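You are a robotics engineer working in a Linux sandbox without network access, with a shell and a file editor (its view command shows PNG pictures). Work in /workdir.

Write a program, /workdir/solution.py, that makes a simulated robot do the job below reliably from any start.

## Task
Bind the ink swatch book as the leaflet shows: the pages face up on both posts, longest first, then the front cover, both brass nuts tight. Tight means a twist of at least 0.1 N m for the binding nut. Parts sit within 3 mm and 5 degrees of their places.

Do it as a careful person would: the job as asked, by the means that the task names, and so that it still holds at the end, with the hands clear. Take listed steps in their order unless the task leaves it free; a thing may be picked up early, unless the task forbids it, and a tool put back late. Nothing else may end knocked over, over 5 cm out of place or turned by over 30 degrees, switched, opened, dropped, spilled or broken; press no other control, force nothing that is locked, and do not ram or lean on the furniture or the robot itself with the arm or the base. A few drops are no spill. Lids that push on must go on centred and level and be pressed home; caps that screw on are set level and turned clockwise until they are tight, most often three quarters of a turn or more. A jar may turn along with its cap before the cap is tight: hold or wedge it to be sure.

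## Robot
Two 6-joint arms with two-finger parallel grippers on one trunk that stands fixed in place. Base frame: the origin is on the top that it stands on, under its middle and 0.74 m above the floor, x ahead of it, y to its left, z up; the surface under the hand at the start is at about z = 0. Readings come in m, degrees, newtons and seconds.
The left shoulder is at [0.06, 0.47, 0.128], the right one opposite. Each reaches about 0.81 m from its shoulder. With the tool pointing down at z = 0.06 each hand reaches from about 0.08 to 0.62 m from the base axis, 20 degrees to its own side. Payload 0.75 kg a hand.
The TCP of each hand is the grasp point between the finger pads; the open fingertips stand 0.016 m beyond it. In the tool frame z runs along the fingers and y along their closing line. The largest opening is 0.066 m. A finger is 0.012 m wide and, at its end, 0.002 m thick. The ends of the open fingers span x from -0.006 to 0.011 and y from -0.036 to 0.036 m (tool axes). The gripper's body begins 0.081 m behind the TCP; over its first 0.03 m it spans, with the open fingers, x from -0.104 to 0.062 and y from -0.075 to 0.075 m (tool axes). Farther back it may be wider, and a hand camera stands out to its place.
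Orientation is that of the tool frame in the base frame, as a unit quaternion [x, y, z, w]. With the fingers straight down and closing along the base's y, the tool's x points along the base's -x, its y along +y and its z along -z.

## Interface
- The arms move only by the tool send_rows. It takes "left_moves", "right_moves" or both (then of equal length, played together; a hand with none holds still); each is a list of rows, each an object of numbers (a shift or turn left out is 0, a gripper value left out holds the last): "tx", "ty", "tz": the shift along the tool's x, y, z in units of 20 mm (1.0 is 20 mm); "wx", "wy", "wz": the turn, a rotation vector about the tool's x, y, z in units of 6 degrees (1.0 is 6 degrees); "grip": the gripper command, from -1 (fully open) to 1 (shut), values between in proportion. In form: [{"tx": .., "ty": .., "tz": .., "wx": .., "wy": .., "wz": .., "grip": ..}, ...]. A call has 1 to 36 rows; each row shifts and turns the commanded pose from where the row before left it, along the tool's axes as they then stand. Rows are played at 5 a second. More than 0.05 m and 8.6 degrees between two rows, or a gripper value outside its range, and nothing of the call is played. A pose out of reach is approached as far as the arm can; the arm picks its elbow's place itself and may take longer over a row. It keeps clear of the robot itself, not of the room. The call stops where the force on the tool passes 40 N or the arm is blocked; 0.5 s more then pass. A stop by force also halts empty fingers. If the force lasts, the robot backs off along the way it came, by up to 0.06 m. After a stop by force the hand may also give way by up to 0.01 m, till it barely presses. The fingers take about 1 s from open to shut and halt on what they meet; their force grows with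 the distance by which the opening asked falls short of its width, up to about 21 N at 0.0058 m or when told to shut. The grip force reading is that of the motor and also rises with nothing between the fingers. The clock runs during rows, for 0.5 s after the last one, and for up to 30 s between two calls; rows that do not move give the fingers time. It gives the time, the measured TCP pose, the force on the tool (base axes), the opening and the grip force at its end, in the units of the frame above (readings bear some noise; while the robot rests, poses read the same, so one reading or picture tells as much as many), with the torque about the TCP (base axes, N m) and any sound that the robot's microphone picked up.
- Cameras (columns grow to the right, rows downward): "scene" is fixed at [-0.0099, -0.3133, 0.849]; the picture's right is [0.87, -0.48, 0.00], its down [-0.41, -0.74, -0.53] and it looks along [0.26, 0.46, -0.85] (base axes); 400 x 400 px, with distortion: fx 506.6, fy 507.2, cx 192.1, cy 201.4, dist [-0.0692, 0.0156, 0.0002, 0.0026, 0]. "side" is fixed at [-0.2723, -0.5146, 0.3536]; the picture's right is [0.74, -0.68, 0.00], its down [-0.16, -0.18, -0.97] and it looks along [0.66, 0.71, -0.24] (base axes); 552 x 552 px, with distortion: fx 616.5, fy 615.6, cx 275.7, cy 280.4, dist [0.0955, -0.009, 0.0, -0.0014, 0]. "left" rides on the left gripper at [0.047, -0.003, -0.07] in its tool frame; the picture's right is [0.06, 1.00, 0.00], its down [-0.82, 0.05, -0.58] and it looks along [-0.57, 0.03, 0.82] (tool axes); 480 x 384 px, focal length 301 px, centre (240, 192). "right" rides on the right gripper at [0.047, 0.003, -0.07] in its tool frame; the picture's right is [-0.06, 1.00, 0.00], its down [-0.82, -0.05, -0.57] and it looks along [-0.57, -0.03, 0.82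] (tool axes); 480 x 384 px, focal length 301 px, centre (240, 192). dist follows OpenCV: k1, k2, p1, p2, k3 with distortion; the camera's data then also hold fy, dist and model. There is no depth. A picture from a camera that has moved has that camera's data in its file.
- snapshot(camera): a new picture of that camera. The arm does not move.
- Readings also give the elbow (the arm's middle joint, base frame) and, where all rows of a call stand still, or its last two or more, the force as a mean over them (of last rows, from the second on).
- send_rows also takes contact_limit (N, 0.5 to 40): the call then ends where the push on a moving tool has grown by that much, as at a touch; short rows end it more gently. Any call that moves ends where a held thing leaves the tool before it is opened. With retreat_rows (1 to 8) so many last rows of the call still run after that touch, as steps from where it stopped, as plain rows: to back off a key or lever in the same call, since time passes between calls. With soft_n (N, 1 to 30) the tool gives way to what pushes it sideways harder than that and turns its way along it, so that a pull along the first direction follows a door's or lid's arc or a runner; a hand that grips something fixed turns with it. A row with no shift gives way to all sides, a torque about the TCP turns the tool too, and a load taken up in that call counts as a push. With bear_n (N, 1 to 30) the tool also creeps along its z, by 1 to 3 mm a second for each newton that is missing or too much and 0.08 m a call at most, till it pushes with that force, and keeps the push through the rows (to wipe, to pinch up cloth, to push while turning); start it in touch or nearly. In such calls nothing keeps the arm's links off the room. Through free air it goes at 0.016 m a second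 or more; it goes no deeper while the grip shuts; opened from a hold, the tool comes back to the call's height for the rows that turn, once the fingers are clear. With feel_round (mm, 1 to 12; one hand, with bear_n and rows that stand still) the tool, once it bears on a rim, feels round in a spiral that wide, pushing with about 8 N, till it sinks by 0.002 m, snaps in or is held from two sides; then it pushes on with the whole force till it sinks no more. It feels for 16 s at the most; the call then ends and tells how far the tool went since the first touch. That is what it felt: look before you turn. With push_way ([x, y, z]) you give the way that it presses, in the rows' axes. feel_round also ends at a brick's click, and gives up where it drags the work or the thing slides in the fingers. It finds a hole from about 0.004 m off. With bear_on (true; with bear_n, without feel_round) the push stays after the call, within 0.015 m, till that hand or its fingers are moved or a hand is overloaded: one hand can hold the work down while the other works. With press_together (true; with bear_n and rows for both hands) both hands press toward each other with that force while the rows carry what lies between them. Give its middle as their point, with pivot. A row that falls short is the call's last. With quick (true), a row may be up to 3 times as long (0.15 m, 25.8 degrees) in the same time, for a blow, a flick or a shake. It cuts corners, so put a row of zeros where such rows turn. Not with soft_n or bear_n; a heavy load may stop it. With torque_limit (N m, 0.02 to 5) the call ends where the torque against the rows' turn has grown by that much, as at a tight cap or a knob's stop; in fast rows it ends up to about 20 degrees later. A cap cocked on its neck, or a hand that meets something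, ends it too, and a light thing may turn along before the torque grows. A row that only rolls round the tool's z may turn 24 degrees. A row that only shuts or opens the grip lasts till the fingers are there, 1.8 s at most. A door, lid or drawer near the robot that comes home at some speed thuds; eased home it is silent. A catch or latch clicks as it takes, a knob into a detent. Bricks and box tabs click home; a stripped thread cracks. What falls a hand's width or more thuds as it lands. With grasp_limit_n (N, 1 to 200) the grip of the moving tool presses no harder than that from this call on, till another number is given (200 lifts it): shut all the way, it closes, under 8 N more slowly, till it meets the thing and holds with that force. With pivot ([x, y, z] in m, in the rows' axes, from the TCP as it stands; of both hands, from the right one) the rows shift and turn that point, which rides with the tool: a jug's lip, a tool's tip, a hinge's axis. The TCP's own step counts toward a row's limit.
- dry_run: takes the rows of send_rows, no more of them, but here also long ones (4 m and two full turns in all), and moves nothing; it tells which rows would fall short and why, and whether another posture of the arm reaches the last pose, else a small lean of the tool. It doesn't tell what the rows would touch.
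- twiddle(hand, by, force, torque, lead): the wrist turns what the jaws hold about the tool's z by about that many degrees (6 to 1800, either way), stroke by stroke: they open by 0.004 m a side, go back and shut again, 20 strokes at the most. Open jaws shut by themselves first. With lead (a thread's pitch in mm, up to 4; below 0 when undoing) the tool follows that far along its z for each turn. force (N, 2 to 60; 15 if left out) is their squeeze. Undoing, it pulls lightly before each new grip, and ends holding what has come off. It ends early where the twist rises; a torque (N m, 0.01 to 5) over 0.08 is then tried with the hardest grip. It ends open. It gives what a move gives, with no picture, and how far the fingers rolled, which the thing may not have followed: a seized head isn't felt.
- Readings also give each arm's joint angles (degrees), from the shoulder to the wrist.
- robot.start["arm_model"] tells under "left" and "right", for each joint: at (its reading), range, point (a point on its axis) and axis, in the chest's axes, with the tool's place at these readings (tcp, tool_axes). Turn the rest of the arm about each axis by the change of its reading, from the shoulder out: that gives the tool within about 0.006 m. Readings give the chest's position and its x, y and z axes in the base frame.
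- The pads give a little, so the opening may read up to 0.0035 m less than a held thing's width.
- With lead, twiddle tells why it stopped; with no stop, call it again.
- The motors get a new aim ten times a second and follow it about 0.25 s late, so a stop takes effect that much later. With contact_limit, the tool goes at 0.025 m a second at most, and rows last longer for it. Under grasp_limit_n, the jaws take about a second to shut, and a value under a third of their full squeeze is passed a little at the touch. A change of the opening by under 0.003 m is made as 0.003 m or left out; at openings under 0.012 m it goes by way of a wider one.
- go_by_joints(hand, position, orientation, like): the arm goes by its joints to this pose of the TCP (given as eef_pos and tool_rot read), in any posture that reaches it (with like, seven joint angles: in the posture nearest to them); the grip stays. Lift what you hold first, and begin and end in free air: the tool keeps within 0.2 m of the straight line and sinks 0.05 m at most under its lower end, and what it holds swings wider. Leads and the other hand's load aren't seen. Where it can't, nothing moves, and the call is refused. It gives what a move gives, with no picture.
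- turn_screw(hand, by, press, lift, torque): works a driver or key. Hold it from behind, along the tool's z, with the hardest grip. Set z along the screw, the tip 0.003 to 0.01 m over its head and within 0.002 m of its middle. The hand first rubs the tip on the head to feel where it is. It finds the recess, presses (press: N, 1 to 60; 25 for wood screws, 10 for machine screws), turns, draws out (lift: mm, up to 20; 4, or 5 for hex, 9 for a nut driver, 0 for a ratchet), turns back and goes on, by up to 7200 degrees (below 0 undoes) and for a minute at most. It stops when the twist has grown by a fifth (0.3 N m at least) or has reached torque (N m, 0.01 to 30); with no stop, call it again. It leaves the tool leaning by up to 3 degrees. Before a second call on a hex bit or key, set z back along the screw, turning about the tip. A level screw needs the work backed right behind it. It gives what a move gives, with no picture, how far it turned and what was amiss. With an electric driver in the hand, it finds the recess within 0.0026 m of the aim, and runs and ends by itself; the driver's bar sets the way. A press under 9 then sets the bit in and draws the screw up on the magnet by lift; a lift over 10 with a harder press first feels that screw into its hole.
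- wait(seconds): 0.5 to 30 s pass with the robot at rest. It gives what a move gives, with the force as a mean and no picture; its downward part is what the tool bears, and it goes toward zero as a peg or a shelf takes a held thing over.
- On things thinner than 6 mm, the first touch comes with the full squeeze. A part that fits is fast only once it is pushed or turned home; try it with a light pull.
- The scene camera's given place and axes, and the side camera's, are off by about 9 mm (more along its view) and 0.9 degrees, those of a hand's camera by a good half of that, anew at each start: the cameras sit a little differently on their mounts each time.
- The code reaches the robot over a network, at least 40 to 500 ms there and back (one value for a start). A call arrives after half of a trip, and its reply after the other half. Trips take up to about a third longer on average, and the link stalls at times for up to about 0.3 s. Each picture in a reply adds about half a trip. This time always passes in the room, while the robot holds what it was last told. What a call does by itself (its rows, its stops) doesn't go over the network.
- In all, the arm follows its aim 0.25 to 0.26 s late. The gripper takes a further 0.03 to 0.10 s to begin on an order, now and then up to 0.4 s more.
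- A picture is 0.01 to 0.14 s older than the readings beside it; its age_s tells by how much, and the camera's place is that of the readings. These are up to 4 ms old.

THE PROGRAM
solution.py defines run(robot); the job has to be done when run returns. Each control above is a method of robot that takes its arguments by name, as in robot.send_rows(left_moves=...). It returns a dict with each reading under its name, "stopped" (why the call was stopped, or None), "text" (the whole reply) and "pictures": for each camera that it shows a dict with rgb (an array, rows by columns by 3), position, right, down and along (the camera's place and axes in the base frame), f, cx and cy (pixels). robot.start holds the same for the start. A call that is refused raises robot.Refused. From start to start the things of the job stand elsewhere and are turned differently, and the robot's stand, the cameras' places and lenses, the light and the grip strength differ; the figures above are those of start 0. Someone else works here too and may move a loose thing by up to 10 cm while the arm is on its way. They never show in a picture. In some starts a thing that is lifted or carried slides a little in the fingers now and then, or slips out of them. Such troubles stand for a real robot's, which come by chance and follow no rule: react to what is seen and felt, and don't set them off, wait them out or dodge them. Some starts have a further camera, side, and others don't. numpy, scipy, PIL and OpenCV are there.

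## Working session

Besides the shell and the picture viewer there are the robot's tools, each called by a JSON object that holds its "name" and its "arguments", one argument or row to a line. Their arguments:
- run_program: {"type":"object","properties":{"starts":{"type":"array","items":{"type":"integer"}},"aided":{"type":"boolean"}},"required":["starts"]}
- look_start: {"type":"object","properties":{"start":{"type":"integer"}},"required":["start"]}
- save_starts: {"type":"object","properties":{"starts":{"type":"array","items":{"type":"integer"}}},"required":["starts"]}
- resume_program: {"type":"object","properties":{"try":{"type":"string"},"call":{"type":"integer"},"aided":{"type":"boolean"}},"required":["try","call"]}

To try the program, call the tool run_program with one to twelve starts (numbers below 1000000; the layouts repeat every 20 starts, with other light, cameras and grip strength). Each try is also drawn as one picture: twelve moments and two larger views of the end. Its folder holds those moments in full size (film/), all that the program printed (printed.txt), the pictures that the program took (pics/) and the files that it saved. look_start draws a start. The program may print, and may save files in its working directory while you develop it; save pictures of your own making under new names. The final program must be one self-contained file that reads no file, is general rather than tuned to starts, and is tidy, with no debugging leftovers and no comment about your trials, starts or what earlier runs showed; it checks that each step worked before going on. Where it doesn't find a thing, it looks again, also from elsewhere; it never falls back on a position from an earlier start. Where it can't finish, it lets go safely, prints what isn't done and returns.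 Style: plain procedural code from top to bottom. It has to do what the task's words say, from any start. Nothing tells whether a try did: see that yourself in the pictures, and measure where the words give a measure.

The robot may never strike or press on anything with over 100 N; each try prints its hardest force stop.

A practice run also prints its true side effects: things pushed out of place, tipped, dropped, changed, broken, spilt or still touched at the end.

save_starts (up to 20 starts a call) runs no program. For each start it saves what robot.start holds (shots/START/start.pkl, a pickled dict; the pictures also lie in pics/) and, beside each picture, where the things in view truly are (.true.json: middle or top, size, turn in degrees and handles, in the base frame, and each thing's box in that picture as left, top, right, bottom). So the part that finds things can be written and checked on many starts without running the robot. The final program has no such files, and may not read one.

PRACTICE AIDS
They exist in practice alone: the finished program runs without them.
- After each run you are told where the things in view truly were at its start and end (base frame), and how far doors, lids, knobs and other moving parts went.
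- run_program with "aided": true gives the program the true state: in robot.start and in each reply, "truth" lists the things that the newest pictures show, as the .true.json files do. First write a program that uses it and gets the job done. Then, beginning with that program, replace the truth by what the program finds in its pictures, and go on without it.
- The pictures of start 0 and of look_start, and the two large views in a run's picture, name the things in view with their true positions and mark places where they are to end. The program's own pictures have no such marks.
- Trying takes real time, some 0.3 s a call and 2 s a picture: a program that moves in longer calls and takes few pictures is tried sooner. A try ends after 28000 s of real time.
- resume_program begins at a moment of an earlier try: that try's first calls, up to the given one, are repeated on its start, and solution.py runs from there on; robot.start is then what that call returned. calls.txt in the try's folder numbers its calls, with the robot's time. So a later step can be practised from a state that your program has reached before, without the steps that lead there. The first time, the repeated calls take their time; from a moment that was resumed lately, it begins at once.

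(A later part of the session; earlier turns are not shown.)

View /workdir/v/all_scene.png

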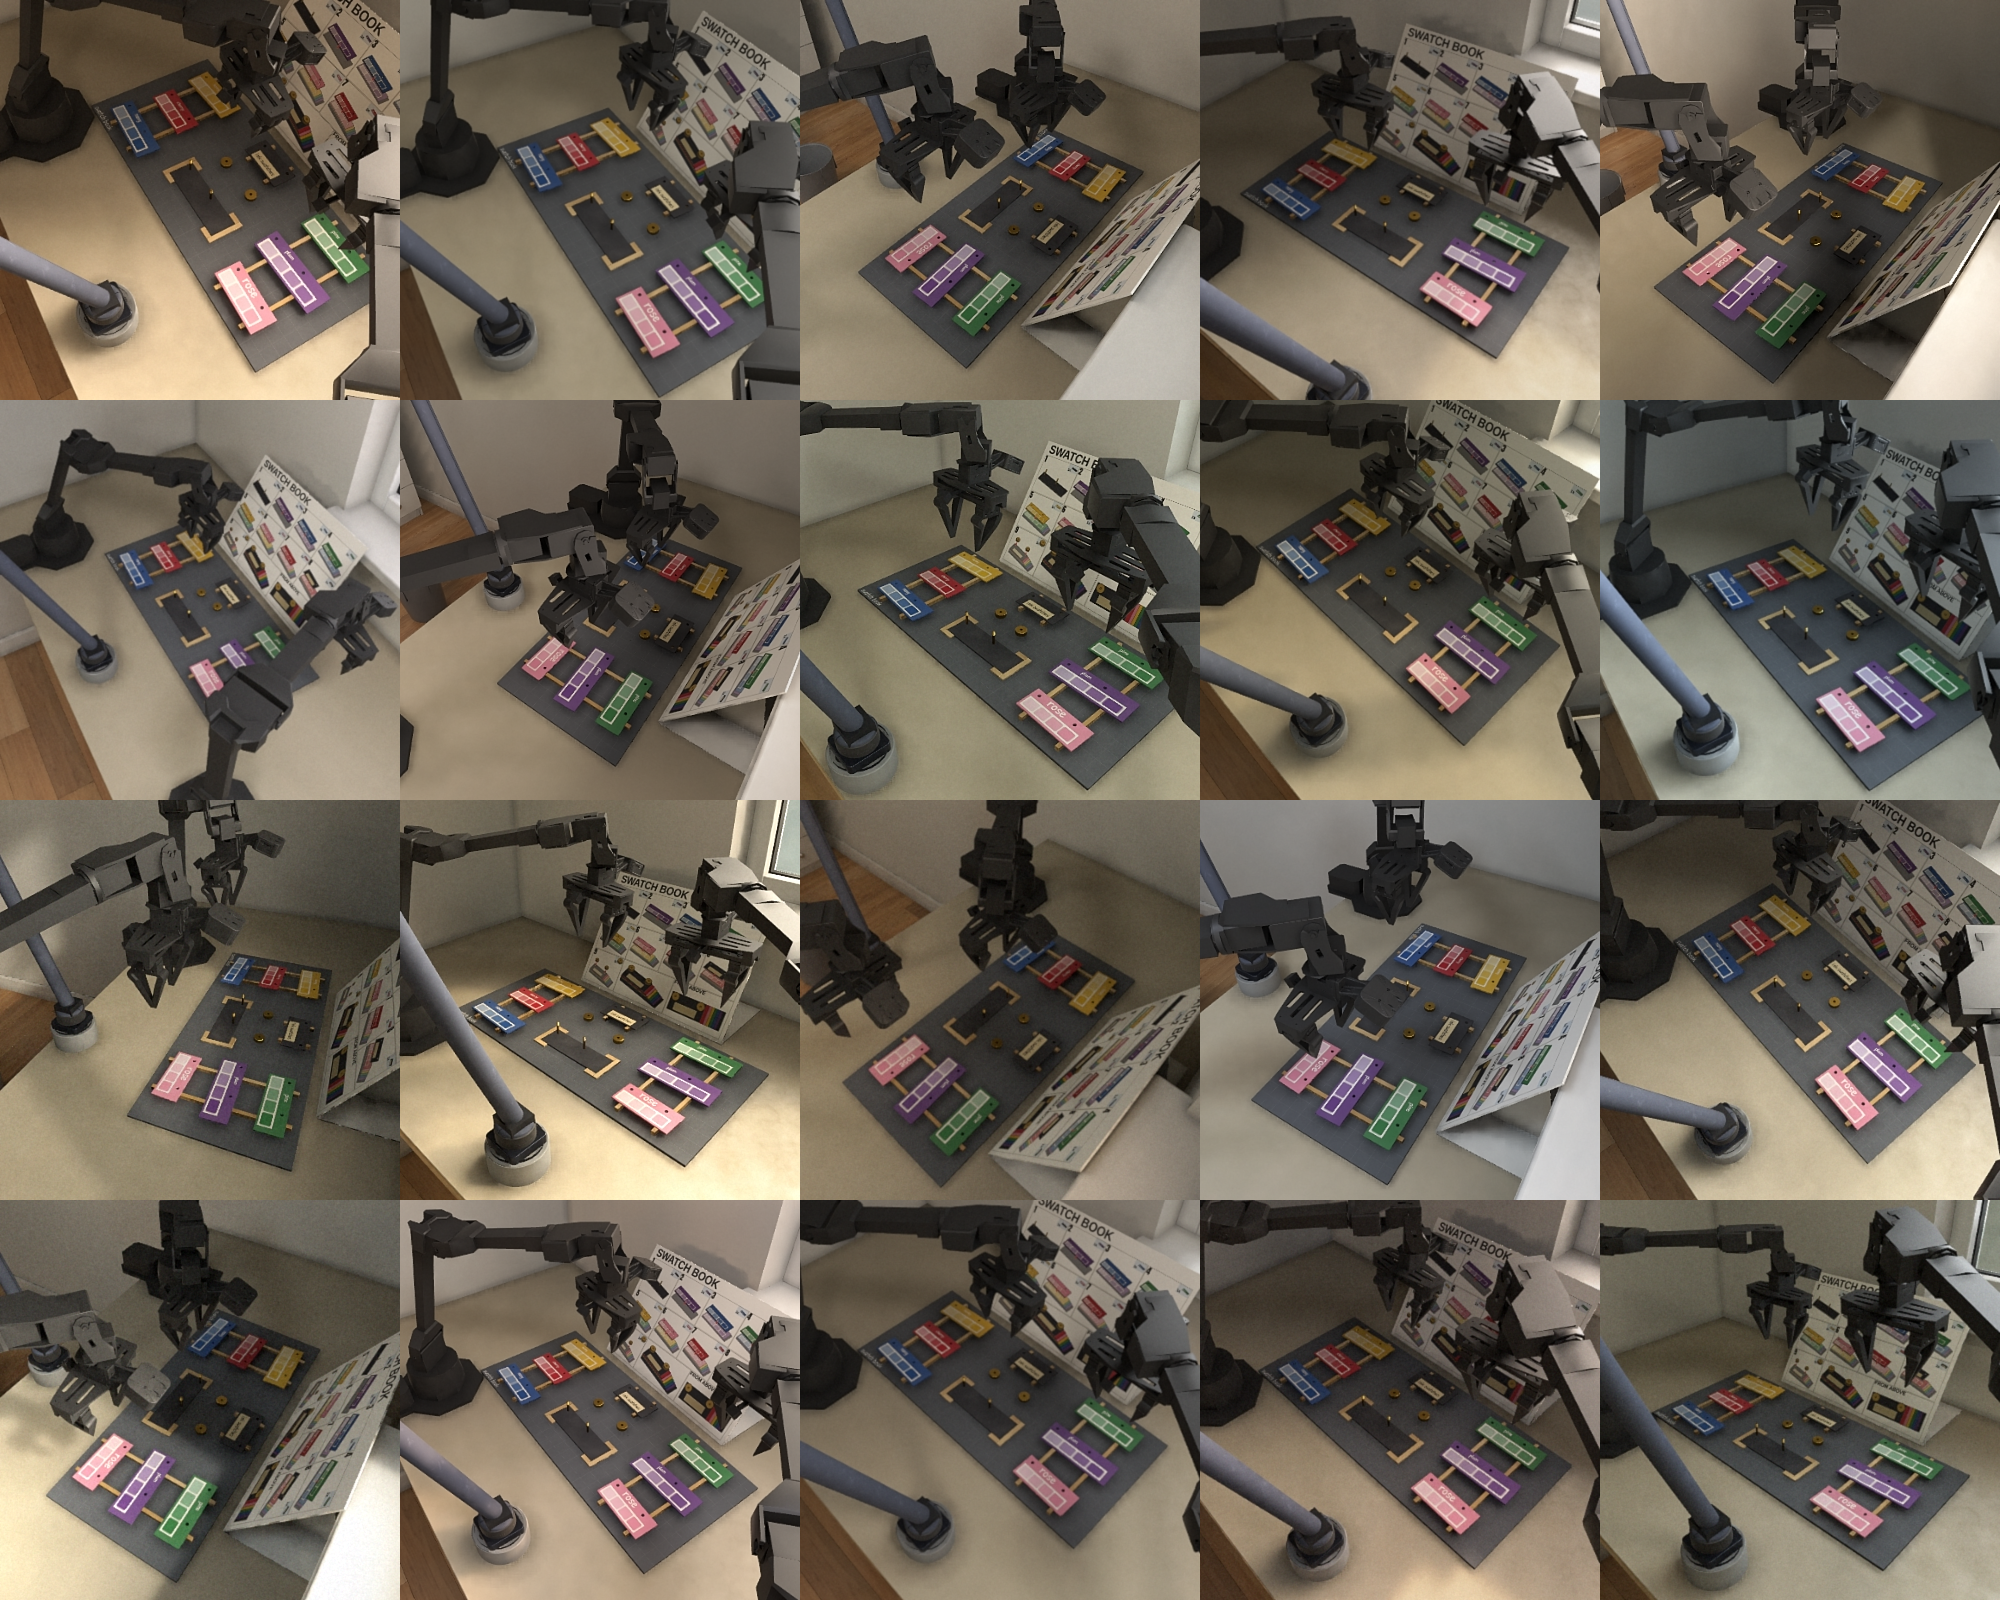

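View /workdir/v/s0_left.png

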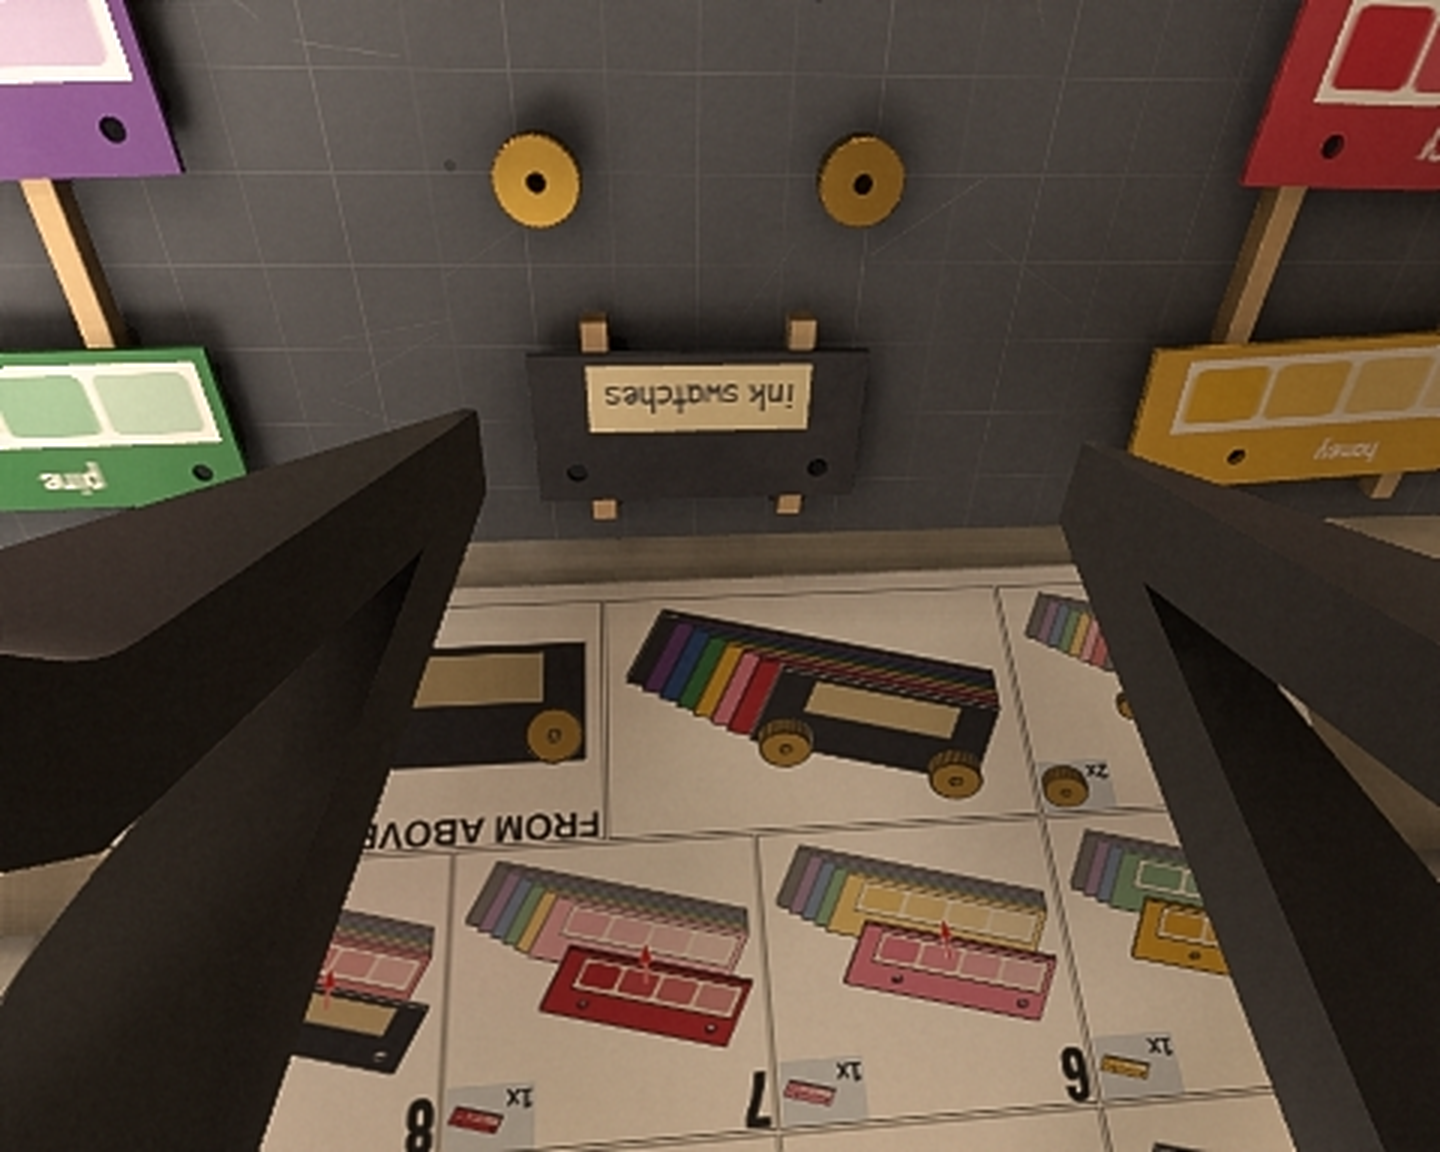

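View /workdir/v/s0_side.png

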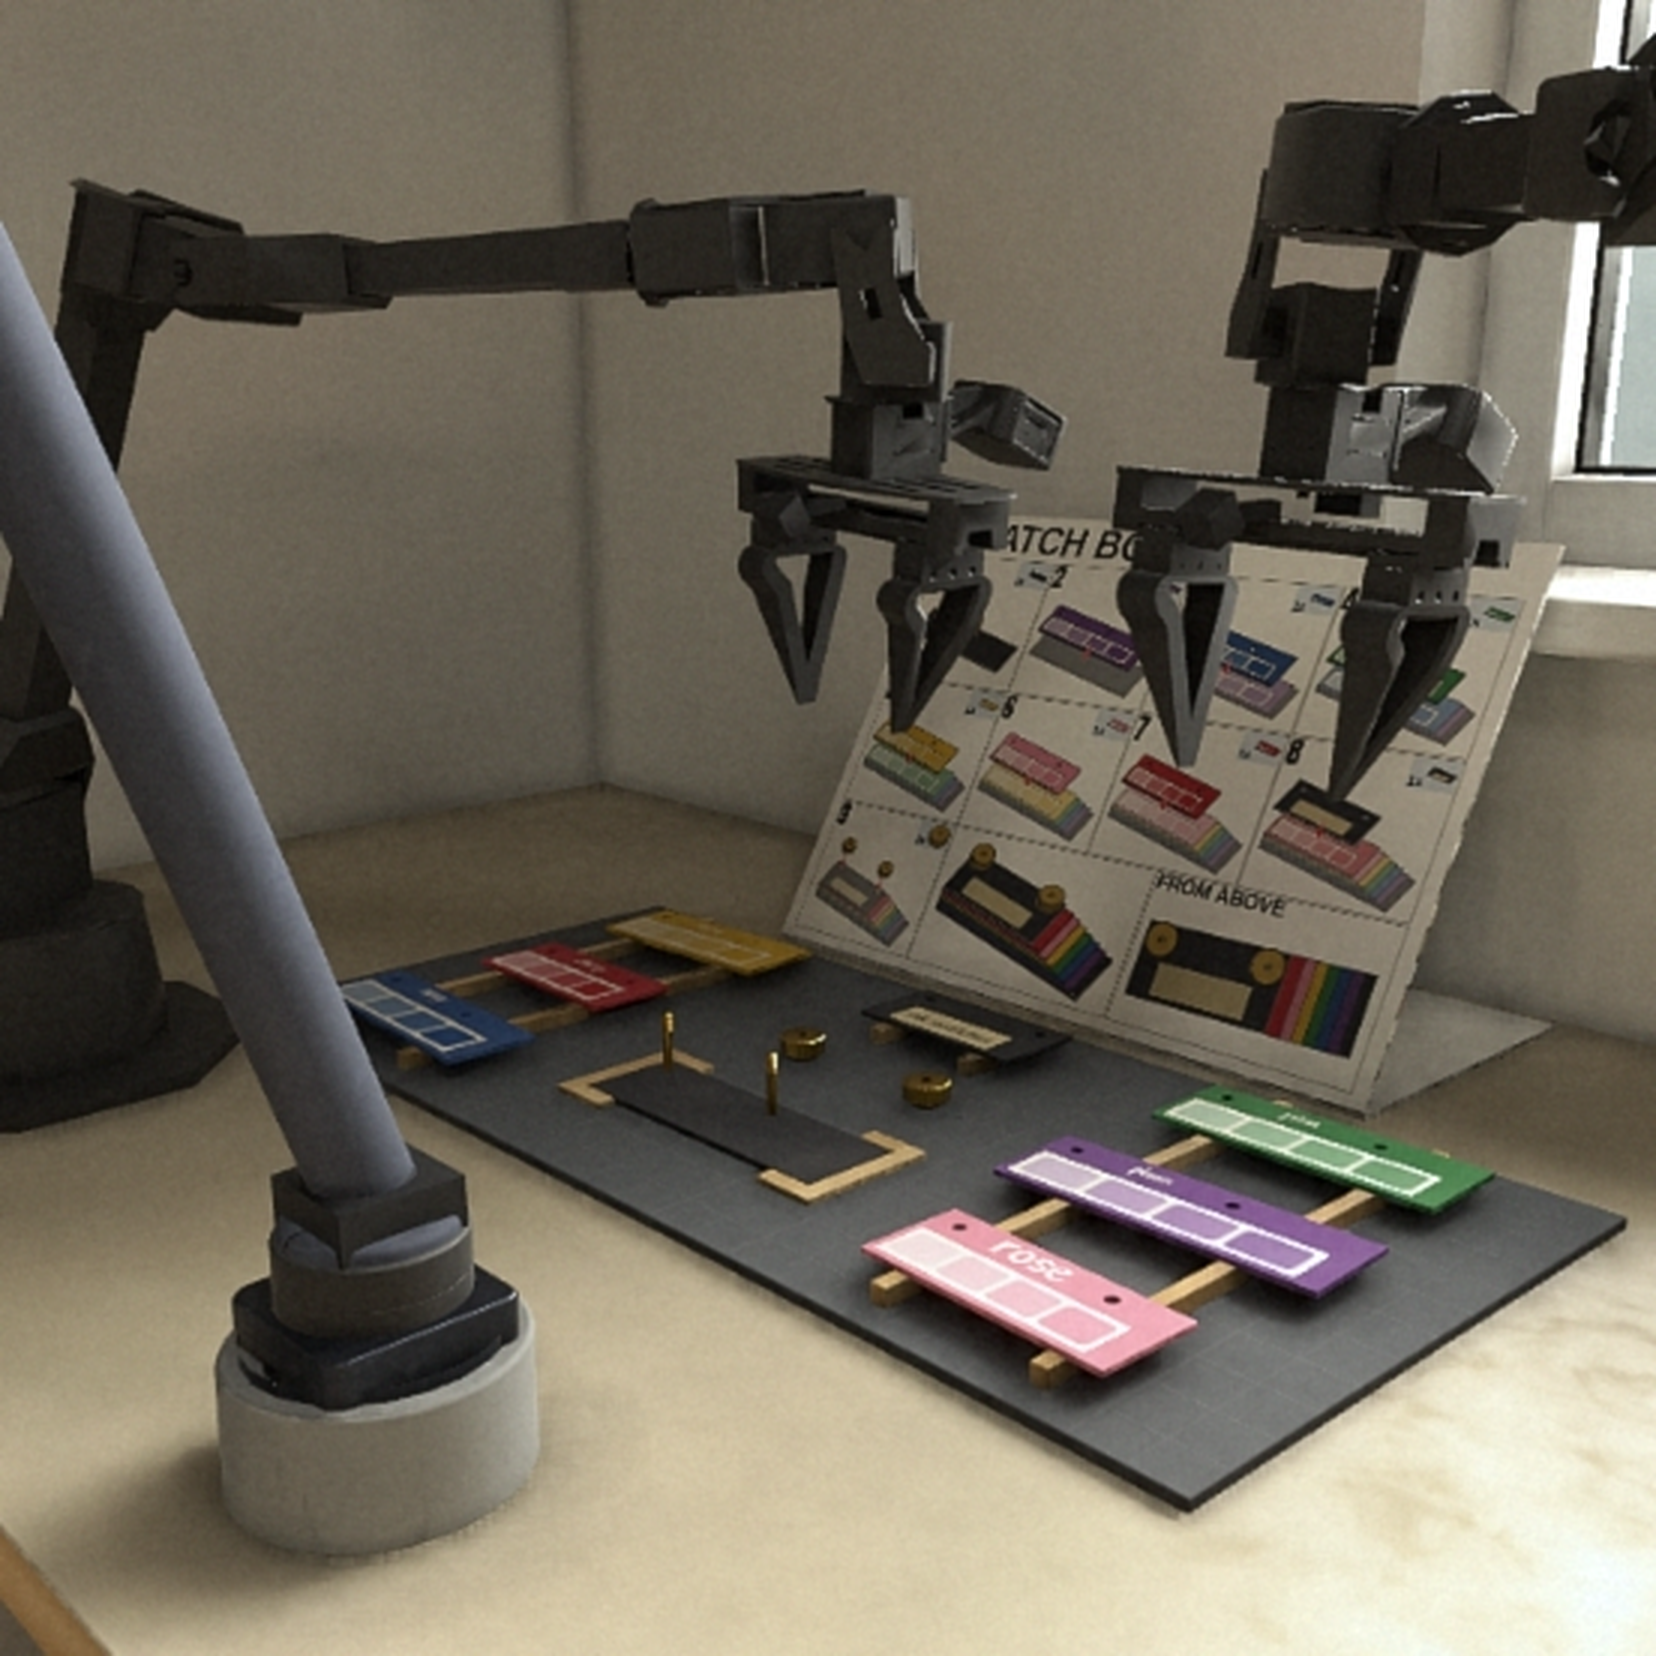

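```bash
cd /workdir; cat > solution.py <<'EOF'
import numpy as np, pickle, time
from scipy.spatial.transform import Rotation as Rot

LOG=[]
CMD={}
def pose(r,h):
    T=np.eye(4); T[:3,:3]=Rot.from_quat(r[h+'_tool_rot']).as_matrix(); T[:3,3]=r[h+'_eef_pos']; return T
def tool(p,xdir_deg,tilt):
    a=np.radians(xdir_deg); x=np.array([np.cos(a),np.sin(a),0]); z=np.array([0,0,-1.]); y=np.cross(z,x)
    T=np.eye(4); T[:3,:3]=np.c_[x,y,z]@Rot.from_euler('y',tilt,degrees=True).as_matrix(); T[:3,3]=p; return T
def go(robot,h,T,step=0.02,grip=None,tag='',**kw):
    A=CMD[h]; rv=Rot.from_matrix(A[:3,:3].T@T[:3,:3]).as_rotvec()
    n=int(max(1,np.ceil(np.linalg.norm(T[:3,3]-A[:3,3])/step),np.ceil(np.degrees(np.linalg.norm(rv))/7)))
    rows=[]
    for i in range(n):
        R=A[:3,:3]@Rot.from_rotvec(rv*i/n).as_matrix()
        d=R.T@(T[:3,3]-A[:3,3])/n/0.02; w=np.degrees(rv)/n/6
        row=dict(tx=d[0],ty=d[1],tz=d[2],wx=w[0],wy=w[1],wz=w[2])
        if grip is not None: row['grip']=grip
        rows.append({k:float(v) for k,v in row.items()})
    t=time.time()
    r=robot.send_rows(**{h+'_moves':rows},**kw)
    CMD[h]=T.copy()
    M=pose(r,h)
    LOG.append(dict(kind='move',tag=tag,hand=h,cmd=T.copy(),r=r))
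    print(tag,h,'t',r['clock'],'err mm',np.round((M[:3,3]-T[:3,3])*1e3,1),'deg',np.round(Rot.from_matrix(M[:3,:3]@T[:3,:3].T).as_rotvec(degrees=True),2),r[h+'_joint angles'],r[h+'_ft_force'],r['stopped'],list(r.get('pictures',{})),round(time.time()-t,2))
    return r
def snap(robot,c,tag=''):
    r=robot.snapshot(camera=c); LOG.append(dict(kind='snap',tag=tag,hand=c,r=r)); return r
def run(robot):
    for h in ('left','right'): CMD[h]=pose(robot.start,h)
    r=go(robot,'left',CMD['left'],tag='zero'); print(r['text']); print(r.keys())
    r=go(robot,'left',CMD['left'],tag='zero')
    go(robot,'right',tool([0.28,-0.3,0.2],90,25))
    go(robot,'left',tool([0.258,0.16,0.16],-90,25))
    r=snap(robot,'left','book160'); print(r['text']); print(r.keys())
    for z in (0.11,0.08):
        go(robot,'left',tool([0.258,0.16,z],-90,25)); snap(robot,'left','book%d'%(z*1000))
    snap(robot,'side','arm'); snap(robot,'scene','arm')
    for ax in range(3):
        for s in [1]*8+[-1]*12+[1]*4:
            T=CMD['left'].copy(); T[ax,3]+=s*0.001
            go(robot,'left',T,tag='step%d %+d'%(ax,s))
            if ax<2: snap(robot,'left','step%d'%ax)
    for name,p in (('blue',[0.22,0.345]),('red',[0.318,0.345]),('yellow',[0.416,0.345]),('cover',[0.418,0.13]),('nuts',[0.343,0.13]),('green',[0.416,-0.085]),('purple',[0.318,-0.085]),('pink',[0.22,-0.085])):
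        go(robot,'left',tool(p+[0.09],-90,25),tag=name); snap(robot,'left',name)
    go(robot,'left',tool([0.25,0.35,0.2],-90,25))
    go(robot,'right',tool([0.258,0.14,0.09],90,25)); snap(robot,'right','book'); snap(robot,'side','arm')
    pickle.dump(LOG,open('log.pkl','wb'))
EOF
```

```text
(no output)
```

{"name": "run_program", "arguments": {
  "starts": [0],
  "aided": true
}}

```text
start 0: the program ran to its end; ended at 126 s after 151 calls; force stops 0; side effects: none; picture: runs/002_start0/film.png
truly, at the start (base frame, m): purple swatch page middle [0.318, -0.085, 0.017], turned -88.0 degrees; blue swatch page middle [0.22, 0.345, 0.017], turned -93.0 degrees; green swatch page middle [0.416, -0.085, 0.017], turned -89.0 degrees; yellow swatch page middle [0.416, 0.345, 0.017], turned -87.0 degrees; pink swatch page middle [0.22, -0.085, 0.017], turned -92.0 degrees; red swatch page middle [0.318, 0.345, 0.017], turned -91.0 degrees; front cover middle [0.418, 0.13, 0.017], turned -90.0 degrees; binding nut middle [0.343, 0.175, 0.012], turned 90.0 degrees; binding nut middle [0.343, 0.085, 0.012], turned 90.0 degrees; grey project board middle [0.318, 0.13, 0.008], turned -90.0 degrees; back cover middle [0.258, 0.13, 0.023], turned -90.0 degrees; swatch book leaflet middle [0.584, 0.146, 0.133], turned -90.0 degrees
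truly, at the end (base frame, m): purple swatch page middle [0.318, -0.085, 0.017], turned -88.0 degrees; blue swatch page middle [0.22, 0.345, 0.017], turned -93.0 degrees; green swatch page middle [0.416, -0.085, 0.017], turned -89.0 degrees; yellow swatch page middle [0.416, 0.345, 0.017], turned -87.0 degrees; pink swatch page middle [0.22, -0.085, 0.017], turned -92.0 degrees; red swatch page middle [0.318, 0.345, 0.017], turned -91.0 degrees; front cover middle [0.418, 0.13, 0.017], turned -90.0 degrees; binding nut middle [0.343, 0.175, 0.012], turned 90.0 degrees; binding nut middle [0.343, 0.085, 0.012], turned 90.0 degrees; back cover middle [0.258, 0.13, 0.023], turned -90.0 degrees; grey project board middle [0.318, 0.13, 0.008], turned -90.0 degrees; swatch book leaflet middle [0.584, 0.146, 0.133], turned -90.0 degrees
deg [-0.73 -0.61 -0.11] [48.8, -2.0, 0.0, 125.4, 26.2, 39.3, 120.6] [0.4, -0.8, 1.7] None [] 0.59
step2 -1 left t 89.4 err mm [ 1.3 -2.   5.5] deg [-0.66 -0.53 -0.13] [48.7, -1.8, 0.0, 125.4, 26.3, 39.2, 120.4] [-0.1, -0.6, 2.0] None [] 0.58
step2 -1 left t 90.3 err mm [ 1.8 -2.1  5.6] deg [-0.66 -0.53 -0.13] [48.7, -1.6, 0.0, 125.5, 26.4, 39.0, 120.3] [1.4, -1.4, 2.2] None [] 0.59
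step2 -1 left t 91.2 err mm [ 1.4 -2.2  6. ] deg [-0.58 -0.61 -0.11] [48.7, -1.6, 0.0, 125.6, 26.4, 38.9, 120.3] [1.3, -1.7, 0.7] None [] 1.01
step2 +1 left t 92.1 err mm [ 1.6 -2.2  4.9] deg [-0.67 -0.67 -0.02] [48.7, -1.6, 0.0, 125.6, 26.4, 38.8, 120.3] [0.6, -0.7, 1.1] None [] 0.64
step2 +1 left t 93.1 err mm [ 1.2 -1.9  3.7] deg [-0.58 -0.61 -0.11] [48.7, -1.6, 0.0, 125.6, 26.4, 38.9, 120.3] [0.7, 0.3, 0.4] None [] 0.6
step2 +1 left t 94.0 err mm [ 0.7 -1.1  2.2] deg [-0.32 -0.39 -0.25] [48.7, -1.6, 0.0, 125.6, 26.2, 39.2, 120.3] [0.1, -0.2, -0.1] None [] 0.62
step2 +1 left t 94.9 err mm [ 0.3 -0.7  1. ] deg [-0.24 -0.31 -0.26] [48.7, -1.6, 0.0, 125.6, 26.2, 39.4, 120.4] [0.5, 0.3, -0.5] None [] 0.64
blue left t 97.6 err mm [ 2.1 -4.2  2.2] deg [-0.89 -0.41  0.01] [14.5, -29.4, 0.0, 148.7, 30.1, 57.3, 88.6] [3.5, -1.5, 0.5] None [] 1.78
red left t 99.7 err mm [-5.2 -3.7  1. ] deg [-0.83  0.16 -0.04] [9.4, -10.3, 0.0, 133.2, 30.9, 56.9, 82.1] [-4.7, 0.1, -1.3] None [] 1.16
yellow left t 101.7 err mm [-4.6 -4.3 -0.6] deg [-0.83  0.28 -0.23] [6.8, 6.9, 0.0, 113.0, 29.9, 60.8, 81.6] [-4.8, -0.1, -0.6] None [] 1.22
cover left t 104.9 err mm [-1.   0.9  1.7] deg [-0.32  0.16 -0.04] [35.3, 20.7, 0.0, 92.0, 25.3, 55.0, 112.9] [-5.6, 3.8, -0.9] None [] 1.96
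nuts left t 106.8 err mm [ 4.4 -1.1 -1.6] deg [ 0.09  0.22 -0.13] [41.7, 12.0, 0.0, 105.7, 25.3, 48.2, 116.9] [4.0, -3.9, -0.7] None [] 1.04
green left t 110.5 err mm [-1.3  3.6 -2.5] deg [ 0.68  0.26 -0.31] [52.8, 62.8, 0.0, 16.2, 15.0, 81.6, 142.8] [-2.9, 5.5, 1.0] None [] 2.26
purple left t 112.5 err mm [  0.2   1.7 -12. ] deg [ 1.08  0.18 -0.29] [61.2, 41.4, 0.0, 58.7, 13.5, 59.4, 146.1] [5.4, -8.9, -0.2] None [] 1.21
pink left t 114.5 err mm [  1.1   2.2 -10.1] deg [ 1.17 -0.19 -0.12] [71.2, 32.5, 0.0, 74.3, 9.6, 50.8, 156.3] [3.0, -8.5, -0.9] None [] 1.27
 left t 120.2 err mm [-0.3  3.  -3.1] deg [-0.58  0.06 -0.1 ] [9.1, -31.3, 0.0, 128.7, 25.8, 79.5, 95.0] [2.4, -0.6, -0.3] None [] 3.54
 right t 125.6 err mm [ 2.1 -3.8 -0.1] deg [-0.35 -0.16 -0.04] [69.1, 47.2, 0.0, 46.1, 9.3, 63.8, 156.7] [-3.5, -10.1, -1.7] None [] 3.72
```

```bash
cd /workdir; ls runs/002_start0 runs/002_start0/pics | head -30; head -40 runs/002_start0/printed.txt | cut -c1-250; sed -n 40,130p runs/002_start0/printed.txt | grep step | cut -c1-170
```

```text
runs/002_start0:
calls.txt
film
film.png
log.pkl
pics
printed.txt
solution.py

runs/002_start0/pics:
000_left.json
000_left.png
000_right.json
000_right.png
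000_scene.json
000_scene.png
000_side.json
000_side.png
006_left.json
006_left.png
009_left.json
009_left.png
011_left.json
011_left.png
012_side.json
012_side.png
013_scene.json
013_scene.png
015_left.json
015_left.png
zero left t 0.8 err mm [ 0.4 -0.7 -0.1] deg [-0.23 -0.11 -0.11] [52.0, 17.1, 0.0, 70.3, 0.1, 93.8, 51.7] [-0.3, 0.7, 0.7] None [] 0.67
clock: 0.8
left_eef_pos: [0.331, 0.122, 0.211]
left_tool_rot: [0.003, 1.0, 0.007, -0.007]
left_ft_force: [-0.3, 0.7, 0.7]
left_mean force: [0.7, -1.22, 0.67]
left_torque: [-0.06, -0.07, -0.03]
left_finger_gap: 0.066
left_gripper_force: 0.0
left_joint angles: [52.0, 17.1, 0.0, 70.3, 0.1, 93.8, 51.7]
left_elbow: [0.149, 0.3559, 0.397]
right_eef_pos: [0.3349, -0.107, 0.2113]
right_tool_rot: [-0.004, 1.0, -0.009, -0.006]
right_ft_force: [-1.2, -2.3, -0.4]
right_mean force: [-0.74, -0.76, -0.31]
right_torque: [-0.06, -0.04, -0.03]
right_finger_gap: 0.066
right_gripper_force: 0.1
right_joint angles: [52.9, 20.5, 0.0, 65.2, 0.0, 95.6, 52.5]
right_elbow: [0.1571, -0.3421, 0.3879]
left joints allow a turn about the tool's z of: [220.0, -120.0]
chest position: [0.0002, -0.0001, 0.128]
chest axes: [[1.0, 0.0, 0.0], [0.0, 1.0, 0.0], [0.0, 0.0, 1.0]]
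dict_keys(['stopped', 'text', 'clock', 'left_eef_pos', 'left_tool_rot', 'left_ft_force', 'left_mean force', 'left_torque', 'left_finger_gap', 'left_gripper_force', 'left_joint angles', 'left_elbow', 'right_eef_pos', 'right_tool_rot', 'right_ft_force'
zero left t 1.8 err mm [ 0.3 -0.6 -0.1] deg [-0.23 -0.11 -0.11] [52.0, 17.1, 0.0, 70.3, 0.2, 93.8, 51.7] [0.2, 0.5, -1.2] None [] 0.6
 right t 5.4 err mm [-0.6  0.8 -0.6] deg [ 0.42 -0.11  0.89] [21.1, -22.6, 0.0, 121.8, 24.9, 72.9, 104.4] [3.4, 1.1, 1.8] None [] 2.37
 left t 8.9 err mm [ 3.7  0.3 -0.2] deg [ 0.17 -0.21 -0.2 ] [48.3, -8.0, 0.0, 115.9, 20.0, 54.6, 128.9] [3.6, -3.1, 1.3] None [] 2.72
taken
dict_keys(['stopped', 'text', 'taken', 'truth', 'pictures'])
 left t 10.5 err mm [ 3.4 -0.3  6. ] deg [-0.66 -0.62  0.22] [48.3, -5.2, 0.0, 122.2, 23.2, 45.2, 124.5] [0.4, 0.1, 2.3] None [] 0.93
 left t 12.1 err mm [ 3.7 -1.1  6.5] deg [-0.66 -0.62  0.22] [48.4, -2.1, 0.0, 125.1, 26.0, 39.7, 120.8] [0.8, 0.2, 2.1] None [] 0.83
step0 +1 left t 14.0 err mm [ 2.3 -1.   5.6] deg [-0.58 -0.57  0.04] [48.4, -1.9, 0.0, 125.2, 26.1, 39.7, 120.5] [-1.3, 1.2, 0.7] None [] 0.69
step0 +1 left t 15.2 err mm [ 1.2 -0.8  4.4] deg [-0.5  -0.53 -0.13] [48.4, -1.8, 0.0, 125.2, 26.1, 39.7, 120.3] [-1.8, 1.3, 1.9] None [] 0.66
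step0 +1 left t 16.5 err mm [ 0.2 -0.7  4.3] deg [-0.5  -0.53 -0.13] [48.4, -1.8, 0.0, 125.2, 26.1, 39.7, 120.3] [-0.9, 0.5, 1.0] None [] 0.78
step0 +1 left t 17.7 err mm [-0.9 -0.8  3.6] deg [-0.4  -0.43 -0.07] [48.4, -1.7, 0.0, 125.2, 26.1, 39.7, 120.3] [-2.8, 0.9, 0.6] None [] 0.72
step0 +1 left t 18.9 err mm [-2.  -0.5  3. ] deg [-0.24 -0.27 -0.11] [48.3, -1.5, 0.0, 125.2, 26.2, 39.8, 120.2] [-2.4, 2.0, -0.3] None [] 0.71
step0 +1 left t 20.1 err mm [-3.  -0.3  1.5] deg [-0.15 -0.21 -0.2 ] [48.3, -1.3, 0.0, 125.1, 26.2, 39.8, 120.1] [-3.9, 2.1, 0.1] None [] 0.74
step0 +1 left t 21.6 err mm [-3.3  0.   1.1] deg [-0.15 -0.21 -0.2 ] [48.1, -1.2, 0.0, 125.1, 26.2, 39.8, 119.9] [-3.5, 1.9, 0.3] None [] 0.81
step0 +1 left t 22.8 err mm [-3.8  0.2  1. ] deg [-0.07 -0.13 -0.22] [48.1, -1.1, 0.0, 125.0, 26.3, 39.9, 119.8] [-3.6, 3.1, -0.3] None [] 0.74
step0 -1 left t 24.0 err mm [-2.4 -0.1  1.1] deg [-0.15 -0.21 -0.2 ] [48.0, -1.1, 0.0, 125.0, 26.3, 39.9, 119.8] [-2.7, 1.8, -0.2] None [] 0.75
step0 -1 left t 24.0 err mm [-2.4 -0.1  1.1] deg [-0.15 -0.21 -0.2 ] [48.0, -1.1, 0.0, 125.0, 26.3, 39.9, 119.8] [-2.7, 1.8, -0.2] None [] 0.75
step0 -1 left t 25.3 err mm [-1.3 -0.2  1.2] deg [-0.15 -0.21 -0.2 ] [48.0, -1.1, 0.0, 125.0, 26.3, 39.9, 119.8] [-1.3, 0.3, 0.2] None [] 0.73
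step0 -1 left t 26.5 err mm [-0.2 -0.2  1.2] deg [-0.15 -0.21 -0.2 ] [48.0, -1.1, 0.0, 125.0, 26.3, 39.9, 119.8] [-0.9, 0.3, -0.7] None [] 0.74
step0 -1 left t 27.8 err mm [ 0.8 -0.2  1.3] deg [-0.16 -0.19 -0.12] [48.0, -1.1, 0.0, 125.0, 26.3, 39.8, 119.8] [0.1, -0.4, -1.5] None [] 0.75
step0 -1 left t 29.1 err mm [ 1.9 -0.3  1.3] deg [-0.16 -0.19 -0.12] [48.0, -1.1, 0.0, 125.0, 26.3, 39.8, 119.9] [1.6, -0.7, 0.4] None [] 0.72
step0 -1 left t 30.3 err mm [ 2.9 -0.3  1.2] deg [-0.16 -0.16  0.04] [48.0, -1.1, 0.0, 125.0, 26.3, 39.7, 120.0] [3.4, -2.2, 0.1] None [] 0.68
step0 -1 left t 31.6 err mm [ 3.5 -0.5  1.1] deg [-0.16 -0.16  0.04] [48.1, -1.1, 0.0, 125.0, 26.2, 39.7, 120.2] [2.5, -2.3, -0.4] None [] 0.67
step0 -1 left t 32.8 err mm [ 2.6 -0.5  0.1] deg [-0.08 -0.08  0.02] [48.4, -1.2, 0.0, 125.3, 26.2, 39.5, 120.4] [2.8, -2.5, -0.8] None [] 0.68
step0 -1 left t 34.0 err mm [ 3.5 -0.5  0. ] deg [-0.08 -0.08  0.02] [48.4, -1.2, 0.0, 125.3, 26.2, 39.5, 120.4] [3.4, -2.2, -0.6] None [] 0.71
step0 -1 left t 35.3 err mm [ 3.5 -0.4  0.8] deg [-0.07 -0.22  0.13] [48.6, -1.4, 0.0, 125.4, 26.0, 39.5, 120.7] [4.0, -3.1, -1.0] None [] 1.08
step0 -1 left t 36.5 err mm [ 3.9 -0.5  0.4] deg [-0.08 -0.08  0.02] [48.7, -1.4, 0.0, 125.5, 26.0, 39.5, 120.8] [3.8, -2.8, -1.1] None [] 0.66
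step0 -1 left t 37.8 err mm [ 3.9 -0.6  0.4] deg [-0.08 -0.08  0.02] [48.8, -1.5, 0.0, 125.6, 26.0, 39.4, 120.9] [4.6, -3.4, -1.0] None [] 0.7
step0 +1 left t 39.0 err mm [ 2.7 -0.5  0.4] deg [-0.08 -0.08  0.02] [48.8, -1.5, 0.0, 125.6, 26.0, 39.4, 120.9] [3.5, -3.1, -0.8] None [] 0.7
step0 +1 left t 40.3 err mm [ 1.5 -0.4  0.3] deg [-0.08 -0.08  0.02] [48.8, -1.5, 0.0, 125.6, 26.0, 39.4, 120.9] [2.6, -1.6, -1.2] None [] 0.67
step0 +1 left t 41.5 err mm [ 0.5 -0.4  0.3] deg [-0.08 -0.08  0.02] [48.8, -1.6, 0.0, 125.7, 26.0, 39.4, 120.9] [0.7, -1.4, -1.3] None [] 0.65
step0 +1 left t 42.7 err mm [-0.5 -0.3  0.3] deg [-0.08 -0.08  0.02] [48.8, -1.6, 0.0, 125.7, 26.0, 39.4, 120.9] [0.7, -0.5, -0.8] None [] 0.71
step1 +1 left t 44.0 err mm [-0.5 -1.4  0.4] deg [-0.08 -0.11 -0.14] [48.8, -1.6, 0.0, 125.7, 26.0, 39.4, 120.7] [1.0, -2.2, -0.8] None [] 0.7
step1 +1 left t 45.3 err mm [-0.6 -2.3  0.4] deg [-0.08 -0.11 -0.14] [48.8, -1.6, 0.0, 125.7, 26.0, 39.4, 120.7] [0.9, -2.4, 0.0] None [] 0.69
step1 +1 left t 46.5 err mm [-0.1 -2.9  0.5] deg [-0.07 -0.13 -0.22] [48.7, -1.6, 0.0, 125.7, 26.1, 39.5, 120.5] [1.1, -2.9, -1.4] None [] 0.82
step1 +1 left t 47.8 err mm [ 0.4 -2.7  0.6] deg [-0.15 -0.21 -0.2 ] [48.5, -1.7, 0.0, 125.8, 26.2, 39.5, 120.2] [2.8, -3.7, -1.5] None [] 0.75
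step1 +1 left t 49.0 err mm [ 0.1 -2.4  0.4] deg [-0.07 -0.13 -0.22] [48.4, -1.8, 0.0, 126.0, 26.3, 39.5, 120.0] [3.2, -3.4, -1.7] None [] 0.68
step1 +1 left t 50.3 err mm [ 0.  -3.2  0.3] deg [-0.08 -0.11 -0.14] [48.3, -1.9, 0.0, 126.0, 26.3, 39.5, 120.0] [2.3, -4.0, -1.8] None [] 0.66
step1 +1 left t 51.5 err mm [-0.1 -3.  -0.5] deg [ 0.01 -0.05 -0.24] [48.2, -1.9, 0.0, 126.3, 26.5, 39.5, 119.7] [2.9, -3.2, -1.2] None [] 0.7
step1 +1 left t 52.7 err mm [-0.4 -2.9 -0.6] deg [ 0.01 -0.05 -0.24] [48.1, -2.1, 0.0, 126.5, 26.5, 39.5, 119.5] [2.9, -4.4, -0.6] None [] 0.68
step1 -1 left t 54.0 err mm [-0.4 -1.7 -0.6] deg [ 0.01 -0.05 -0.24] [48.0, -2.1, 0.0, 126.5, 26.5, 39.5, 119.5] [2.5, -4.2, -0.8] None [] 0.72
step1 -1 left t 55.2 err mm [-0.5 -0.6 -0.7] deg [ 0.01 -0.05 -0.24] [48.0, -2.1, 0.0, 126.5, 26.5, 39.5, 119.5] [0.7, -1.0, -1.7] None [] 0.67
step1 -1 left t 56.5 err mm [-0.5  0.4 -0.6] deg [ 0.01 -0.05 -0.24] [48.0, -2.1, 0.0, 126.5, 26.5, 39.5, 119.5] [1.3, 0.1, -1.5] None [] 0.64
step1 -1 left t 57.7 err mm [-0.2  1.6 -0.7] deg [ 0.09  0.06 -0.1 ] [48.1, -2.1, 0.0, 126.5, 26.3, 39.5, 119.9] [-0.2, 1.3, -1.6] None [] 0.98
step1 -1 left t 58.9 err mm [-0.1  2.5 -0.5] deg [ 0.09 -0.06  0.1 ] [48.1, -2.1, 0.0, 126.5, 26.3, 39.5, 120.0] [-0.6, 1.6, -0.7] None [] 0.69
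step1 -1 left t 60.2 err mm [-0.3  2.7  0. ] deg [ 0.01 -0.14  0.11] [48.2, -2.1, 0.0, 126.4, 26.3, 39.5, 120.1] [-2.2, 2.8, 0.2] None [] 0.71
step1 -1 left t 61.4 err mm [0.2 2.4 1.1] deg [-0.07 -0.22  0.13] [48.3, -2.1, 0.0, 126.2, 26.2, 39.5, 120.3] [-3.3, 4.0, 0.1] None [] 0.7
step1 -1 left t 62.7 err mm [0.5 2.2 1.3] deg [-0.07 -0.22  0.13] [48.4, -1.9, 0.0, 126.0, 26.1, 39.5, 120.4] [-2.1, 3.9, -0.8] None [] 0.71
step1 -1 left t 63.9 err mm [0.  2.5 0.7] deg [-0.15 -0.18 -0.04] [48.6, -1.8, 0.0, 125.9, 26.1, 39.4, 120.5] [-1.1, 4.5, 0.9] None [] 0.7
step1 -1 left t 65.1 err mm [0.1 3.3 0.8] deg [-0.15 -0.18 -0.04] [48.6, -1.8, 0.0, 125.9, 26.1, 39.4, 120.5] [-1.9, 2.6, -0.4] None [] 0.65
step1 -1 left t 66.4 err mm [-0.2  3.6  0.9] deg [-0.07 -0.22  0.13] [48.7, -1.8, 0.0, 125.8, 26.0, 39.4, 120.8] [-3.4, 3.6, -0.6] None [] 0.71
step1 -1 left t 67.6 err mm [0.6 3.2 0.8] deg [-0.07 -0.22  0.13] [48.8, -1.5, 0.0, 125.5, 26.0, 39.4, 120.9] [-2.6, 4.3, 0.4] None [] 0.7
step1 +1 left t 68.8 err mm [0.7 1.9 1. ] deg [-0.07 -0.22  0.13] [48.8, -1.5, 0.0, 125.5, 26.0, 39.4, 120.9] [-1.5, 2.4, -1.1] None [] 0.84
step1 +1 left t 70.1 err mm [0.7 0.8 1.1] deg [-0.15 -0.18 -0.04] [48.8, -1.5, 0.0, 125.4, 26.0, 39.4, 120.9] [-0.1, 1.9, -0.1] None [] 0.71
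step1 +1 left t 71.3 err mm [ 0.8 -0.3  1.2] deg [-0.15 -0.18 -0.04] [48.8, -1.5, 0.0, 125.4, 26.0, 39.4, 120.9] [0.2, -0.7, 0.1] None [] 0.66
step1 +1 left t 72.6 err mm [ 0.7 -1.3  1.2] deg [-0.15 -0.18 -0.04] [48.8, -1.5, 0.0, 125.4, 26.0, 39.4, 120.9] [0.4, -1.1, -0.1] None [] 0.68
step2 +1 left t 73.8 err mm [ 0.5 -1.1  0.1] deg [-0.07 -0.1  -0.06] [48.8, -1.5, 0.0, 125.4, 26.0, 39.5, 120.9] [1.2, -1.7, -1.4] None [] 0.7
step2 +1 left t 74.7 err mm [-0.4 -0.7 -1.1] deg [ 0.01 -0.02 -0.08] [48.8, -1.5, 0.0, 125.4, 25.9, 39.7, 120.9] [1.2, -1.2, -1.7] None [] 0.97
step2 +1 left t 75.6 err mm [-0.8 -0.3 -2.2] deg [ 0.09  0.03 -0.25] [48.8, -1.5, 0.0, 125.4, 25.9, 39.8, 120.9] [0.3, -0.5, -1.9] None [] 0.6
step2 +1 left t 76.5 err mm [-0.8  0.  -3.2] deg [ 0.17  0.11 -0.27] [48.8, -1.5, 0.0, 125.4, 25.8, 40.0, 120.9] [1.6, -1.1, -2.8] None [] 0.6
step2 +1 left t 77.5 err mm [-1.2  0.4 -3. ] deg [ 0.19  0.09 -0.35] [48.8, -1.7, 0.0, 125.4, 25.7, 40.2, 121.0] [1.1, -1.8, -2.2] None [] 0.6
step2 +1 left t 78.4 err mm [-1.7  0.9 -3.7] deg [ 0.33  0.23 -0.47] [48.8, -1.8, 0.0, 125.4, 25.6, 40.5, 121.1] [0.5, -1.0, -2.6] None [] 0.58
step2 +1 left t 79.3 err mm [-2.1  0.9 -4.4] deg [ 0.43  0.33 -0.4 ] [48.8, -1.8, 0.0, 125.4, 25.6, 40.6, 121.1] [-0.5, -0.5, -3.1] None [] 0.61
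step2 +1 left t 80.2 err mm [-2.2  1.4 -5. ] deg [ 0.43  0.33 -0.4 ] [48.8, -2.0, 0.0, 125.3, 25.5, 40.8, 121.3] [0.1, -0.4, -3.4] None [] 0.99
step2 -1 left t 81.1 err mm [-2.   1.3 -3.8] deg [ 0.41  0.34 -0.33] [48.8, -2.0, 0.0, 125.3, 25.5, 40.8, 121.3] [1.4, -1.3, -2.4] None [] 0.59
step2 -1 left t 82.1 err mm [-1.4  1.  -2.1] deg [ 0.25  0.18 -0.29] [48.8, -2.0, 0.0, 125.3, 25.5, 40.6, 121.3] [0.5, -1.0, -1.4] None [] 0.61
step2 -1 left t 83.0 err mm [-0.9  0.6 -0.8] deg [ 0.09  0.03 -0.25] [48.8, -2.0, 0.0, 125.3, 25.6, 40.4, 121.3] [2.1, -0.2, -1.5] None [] 0.65
step2 -1 left t 83.9 err mm [-0.2 -0.2  0.3] deg [-0.07 -0.1  -0.06] [48.8, -2.0, 0.0, 125.3, 25.7, 40.1, 121.3] [0.8, -1.3, 0.5] None [] 0.64
step2 -1 left t 84.8 err mm [ 0.2 -0.5  1.4] deg [-0.16 -0.16  0.04] [48.8, -2.0, 0.0, 125.3, 25.8, 39.9, 121.2] [0.8, -0.7, 0.1] None [] 0.66
step2 -1 left t 85.7 err mm [ 0.6 -1.   2.7] deg [-0.24 -0.24  0.05] [48.8, -2.0, 0.0, 125.3, 25.8, 39.8, 121.1] [-0.2, -1.0, 0.2] None [] 0.96
step2 -1 left t 86.7 err mm [ 0.6 -1.3  3.7] deg [-0.5  -0.37 -0.17] [48.8, -2.0, 0.0, 125.4, 26.0, 39.7, 120.7] [-0.6, -0.5, 0.7] None [] 0.59
step2 -1 left t 87.6 err mm [ 0.8 -1.6  4.7] deg [-0.66 -0.53 -0.13] [48.8, -2.0, 0.0, 125.4, 26.1, 39.5, 120.6] [0.1, -0.4, 2.3] None [] 0.58
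step2 -1 left t 88.5 err mm [ 1.1 -2.   5.7] deg [-0.73 -0.61 -0.11] [48.8, -2.0, 0.0, 125.4, 26.2, 39.3, 120.6] [0.4, -0.8, 1.7] None [] 0.59
step2 -1 left t 89.4 err mm [ 1.3 -2.   5.5] deg [-0.66 -0.53 -0.13] [48.7, -1.8, 0.0, 125.4, 26.3, 39.2, 120.4] [-0.1, -0.6, 2.0] None [] 0.58
step2 -1 left t 90.3 err mm [ 1.8 -2.1  5.6] deg [-0.66 -0.53 -0.13] [48.7, -1.6, 0.0, 125.5, 26.4, 39.0, 120.3] [1.4, -1.4, 2.2] None [] 0.59
step2 -1 left t 91.2 err mm [ 1.4 -2.2  6. ] deg [-0.58 -0.61 -0.11] [48.7, -1.6, 0.0, 125.6, 26.4, 38.9, 120.3] [1.3, -1.7, 0.7] None [] 1.01
step2 +1 left t 92.1 err mm [ 1.6 -2.2  4.9] deg [-0.67 -0.67 -0.02] [48.7, -1.6, 0.0, 125.6, 26.4, 38.8, 120.3] [0.6, -0.7, 1.1] None [] 0.64
step2 +1 left t 93.1 err mm [ 1.2 -1.9  3.7] deg [-0.58 -0.61 -0.11] [48.7, -1.6, 0.0, 125.6, 26.4, 38.9, 120.3] [0.7, 0.3, 0.4] None [] 0.6
step2 +1 left t 94.0 err mm [ 0.7 -1.1  2.2] deg [-0.32 -0.39 -0.25] [48.7, -1.6, 0.0, 125.6, 26.2, 39.2, 120.3] [0.1, -0.2, -0.1] None [] 0.62
step2 +1 left t 94.9 err mm [ 0.3 -0.7  1. ] deg [-0.24 -0.31 -0.26] [48.7, -1.6, 0.0, 125.6, 26.2, 39.4, 120.4] [0.5, 0.3, -0.5] None [] 0.64
```

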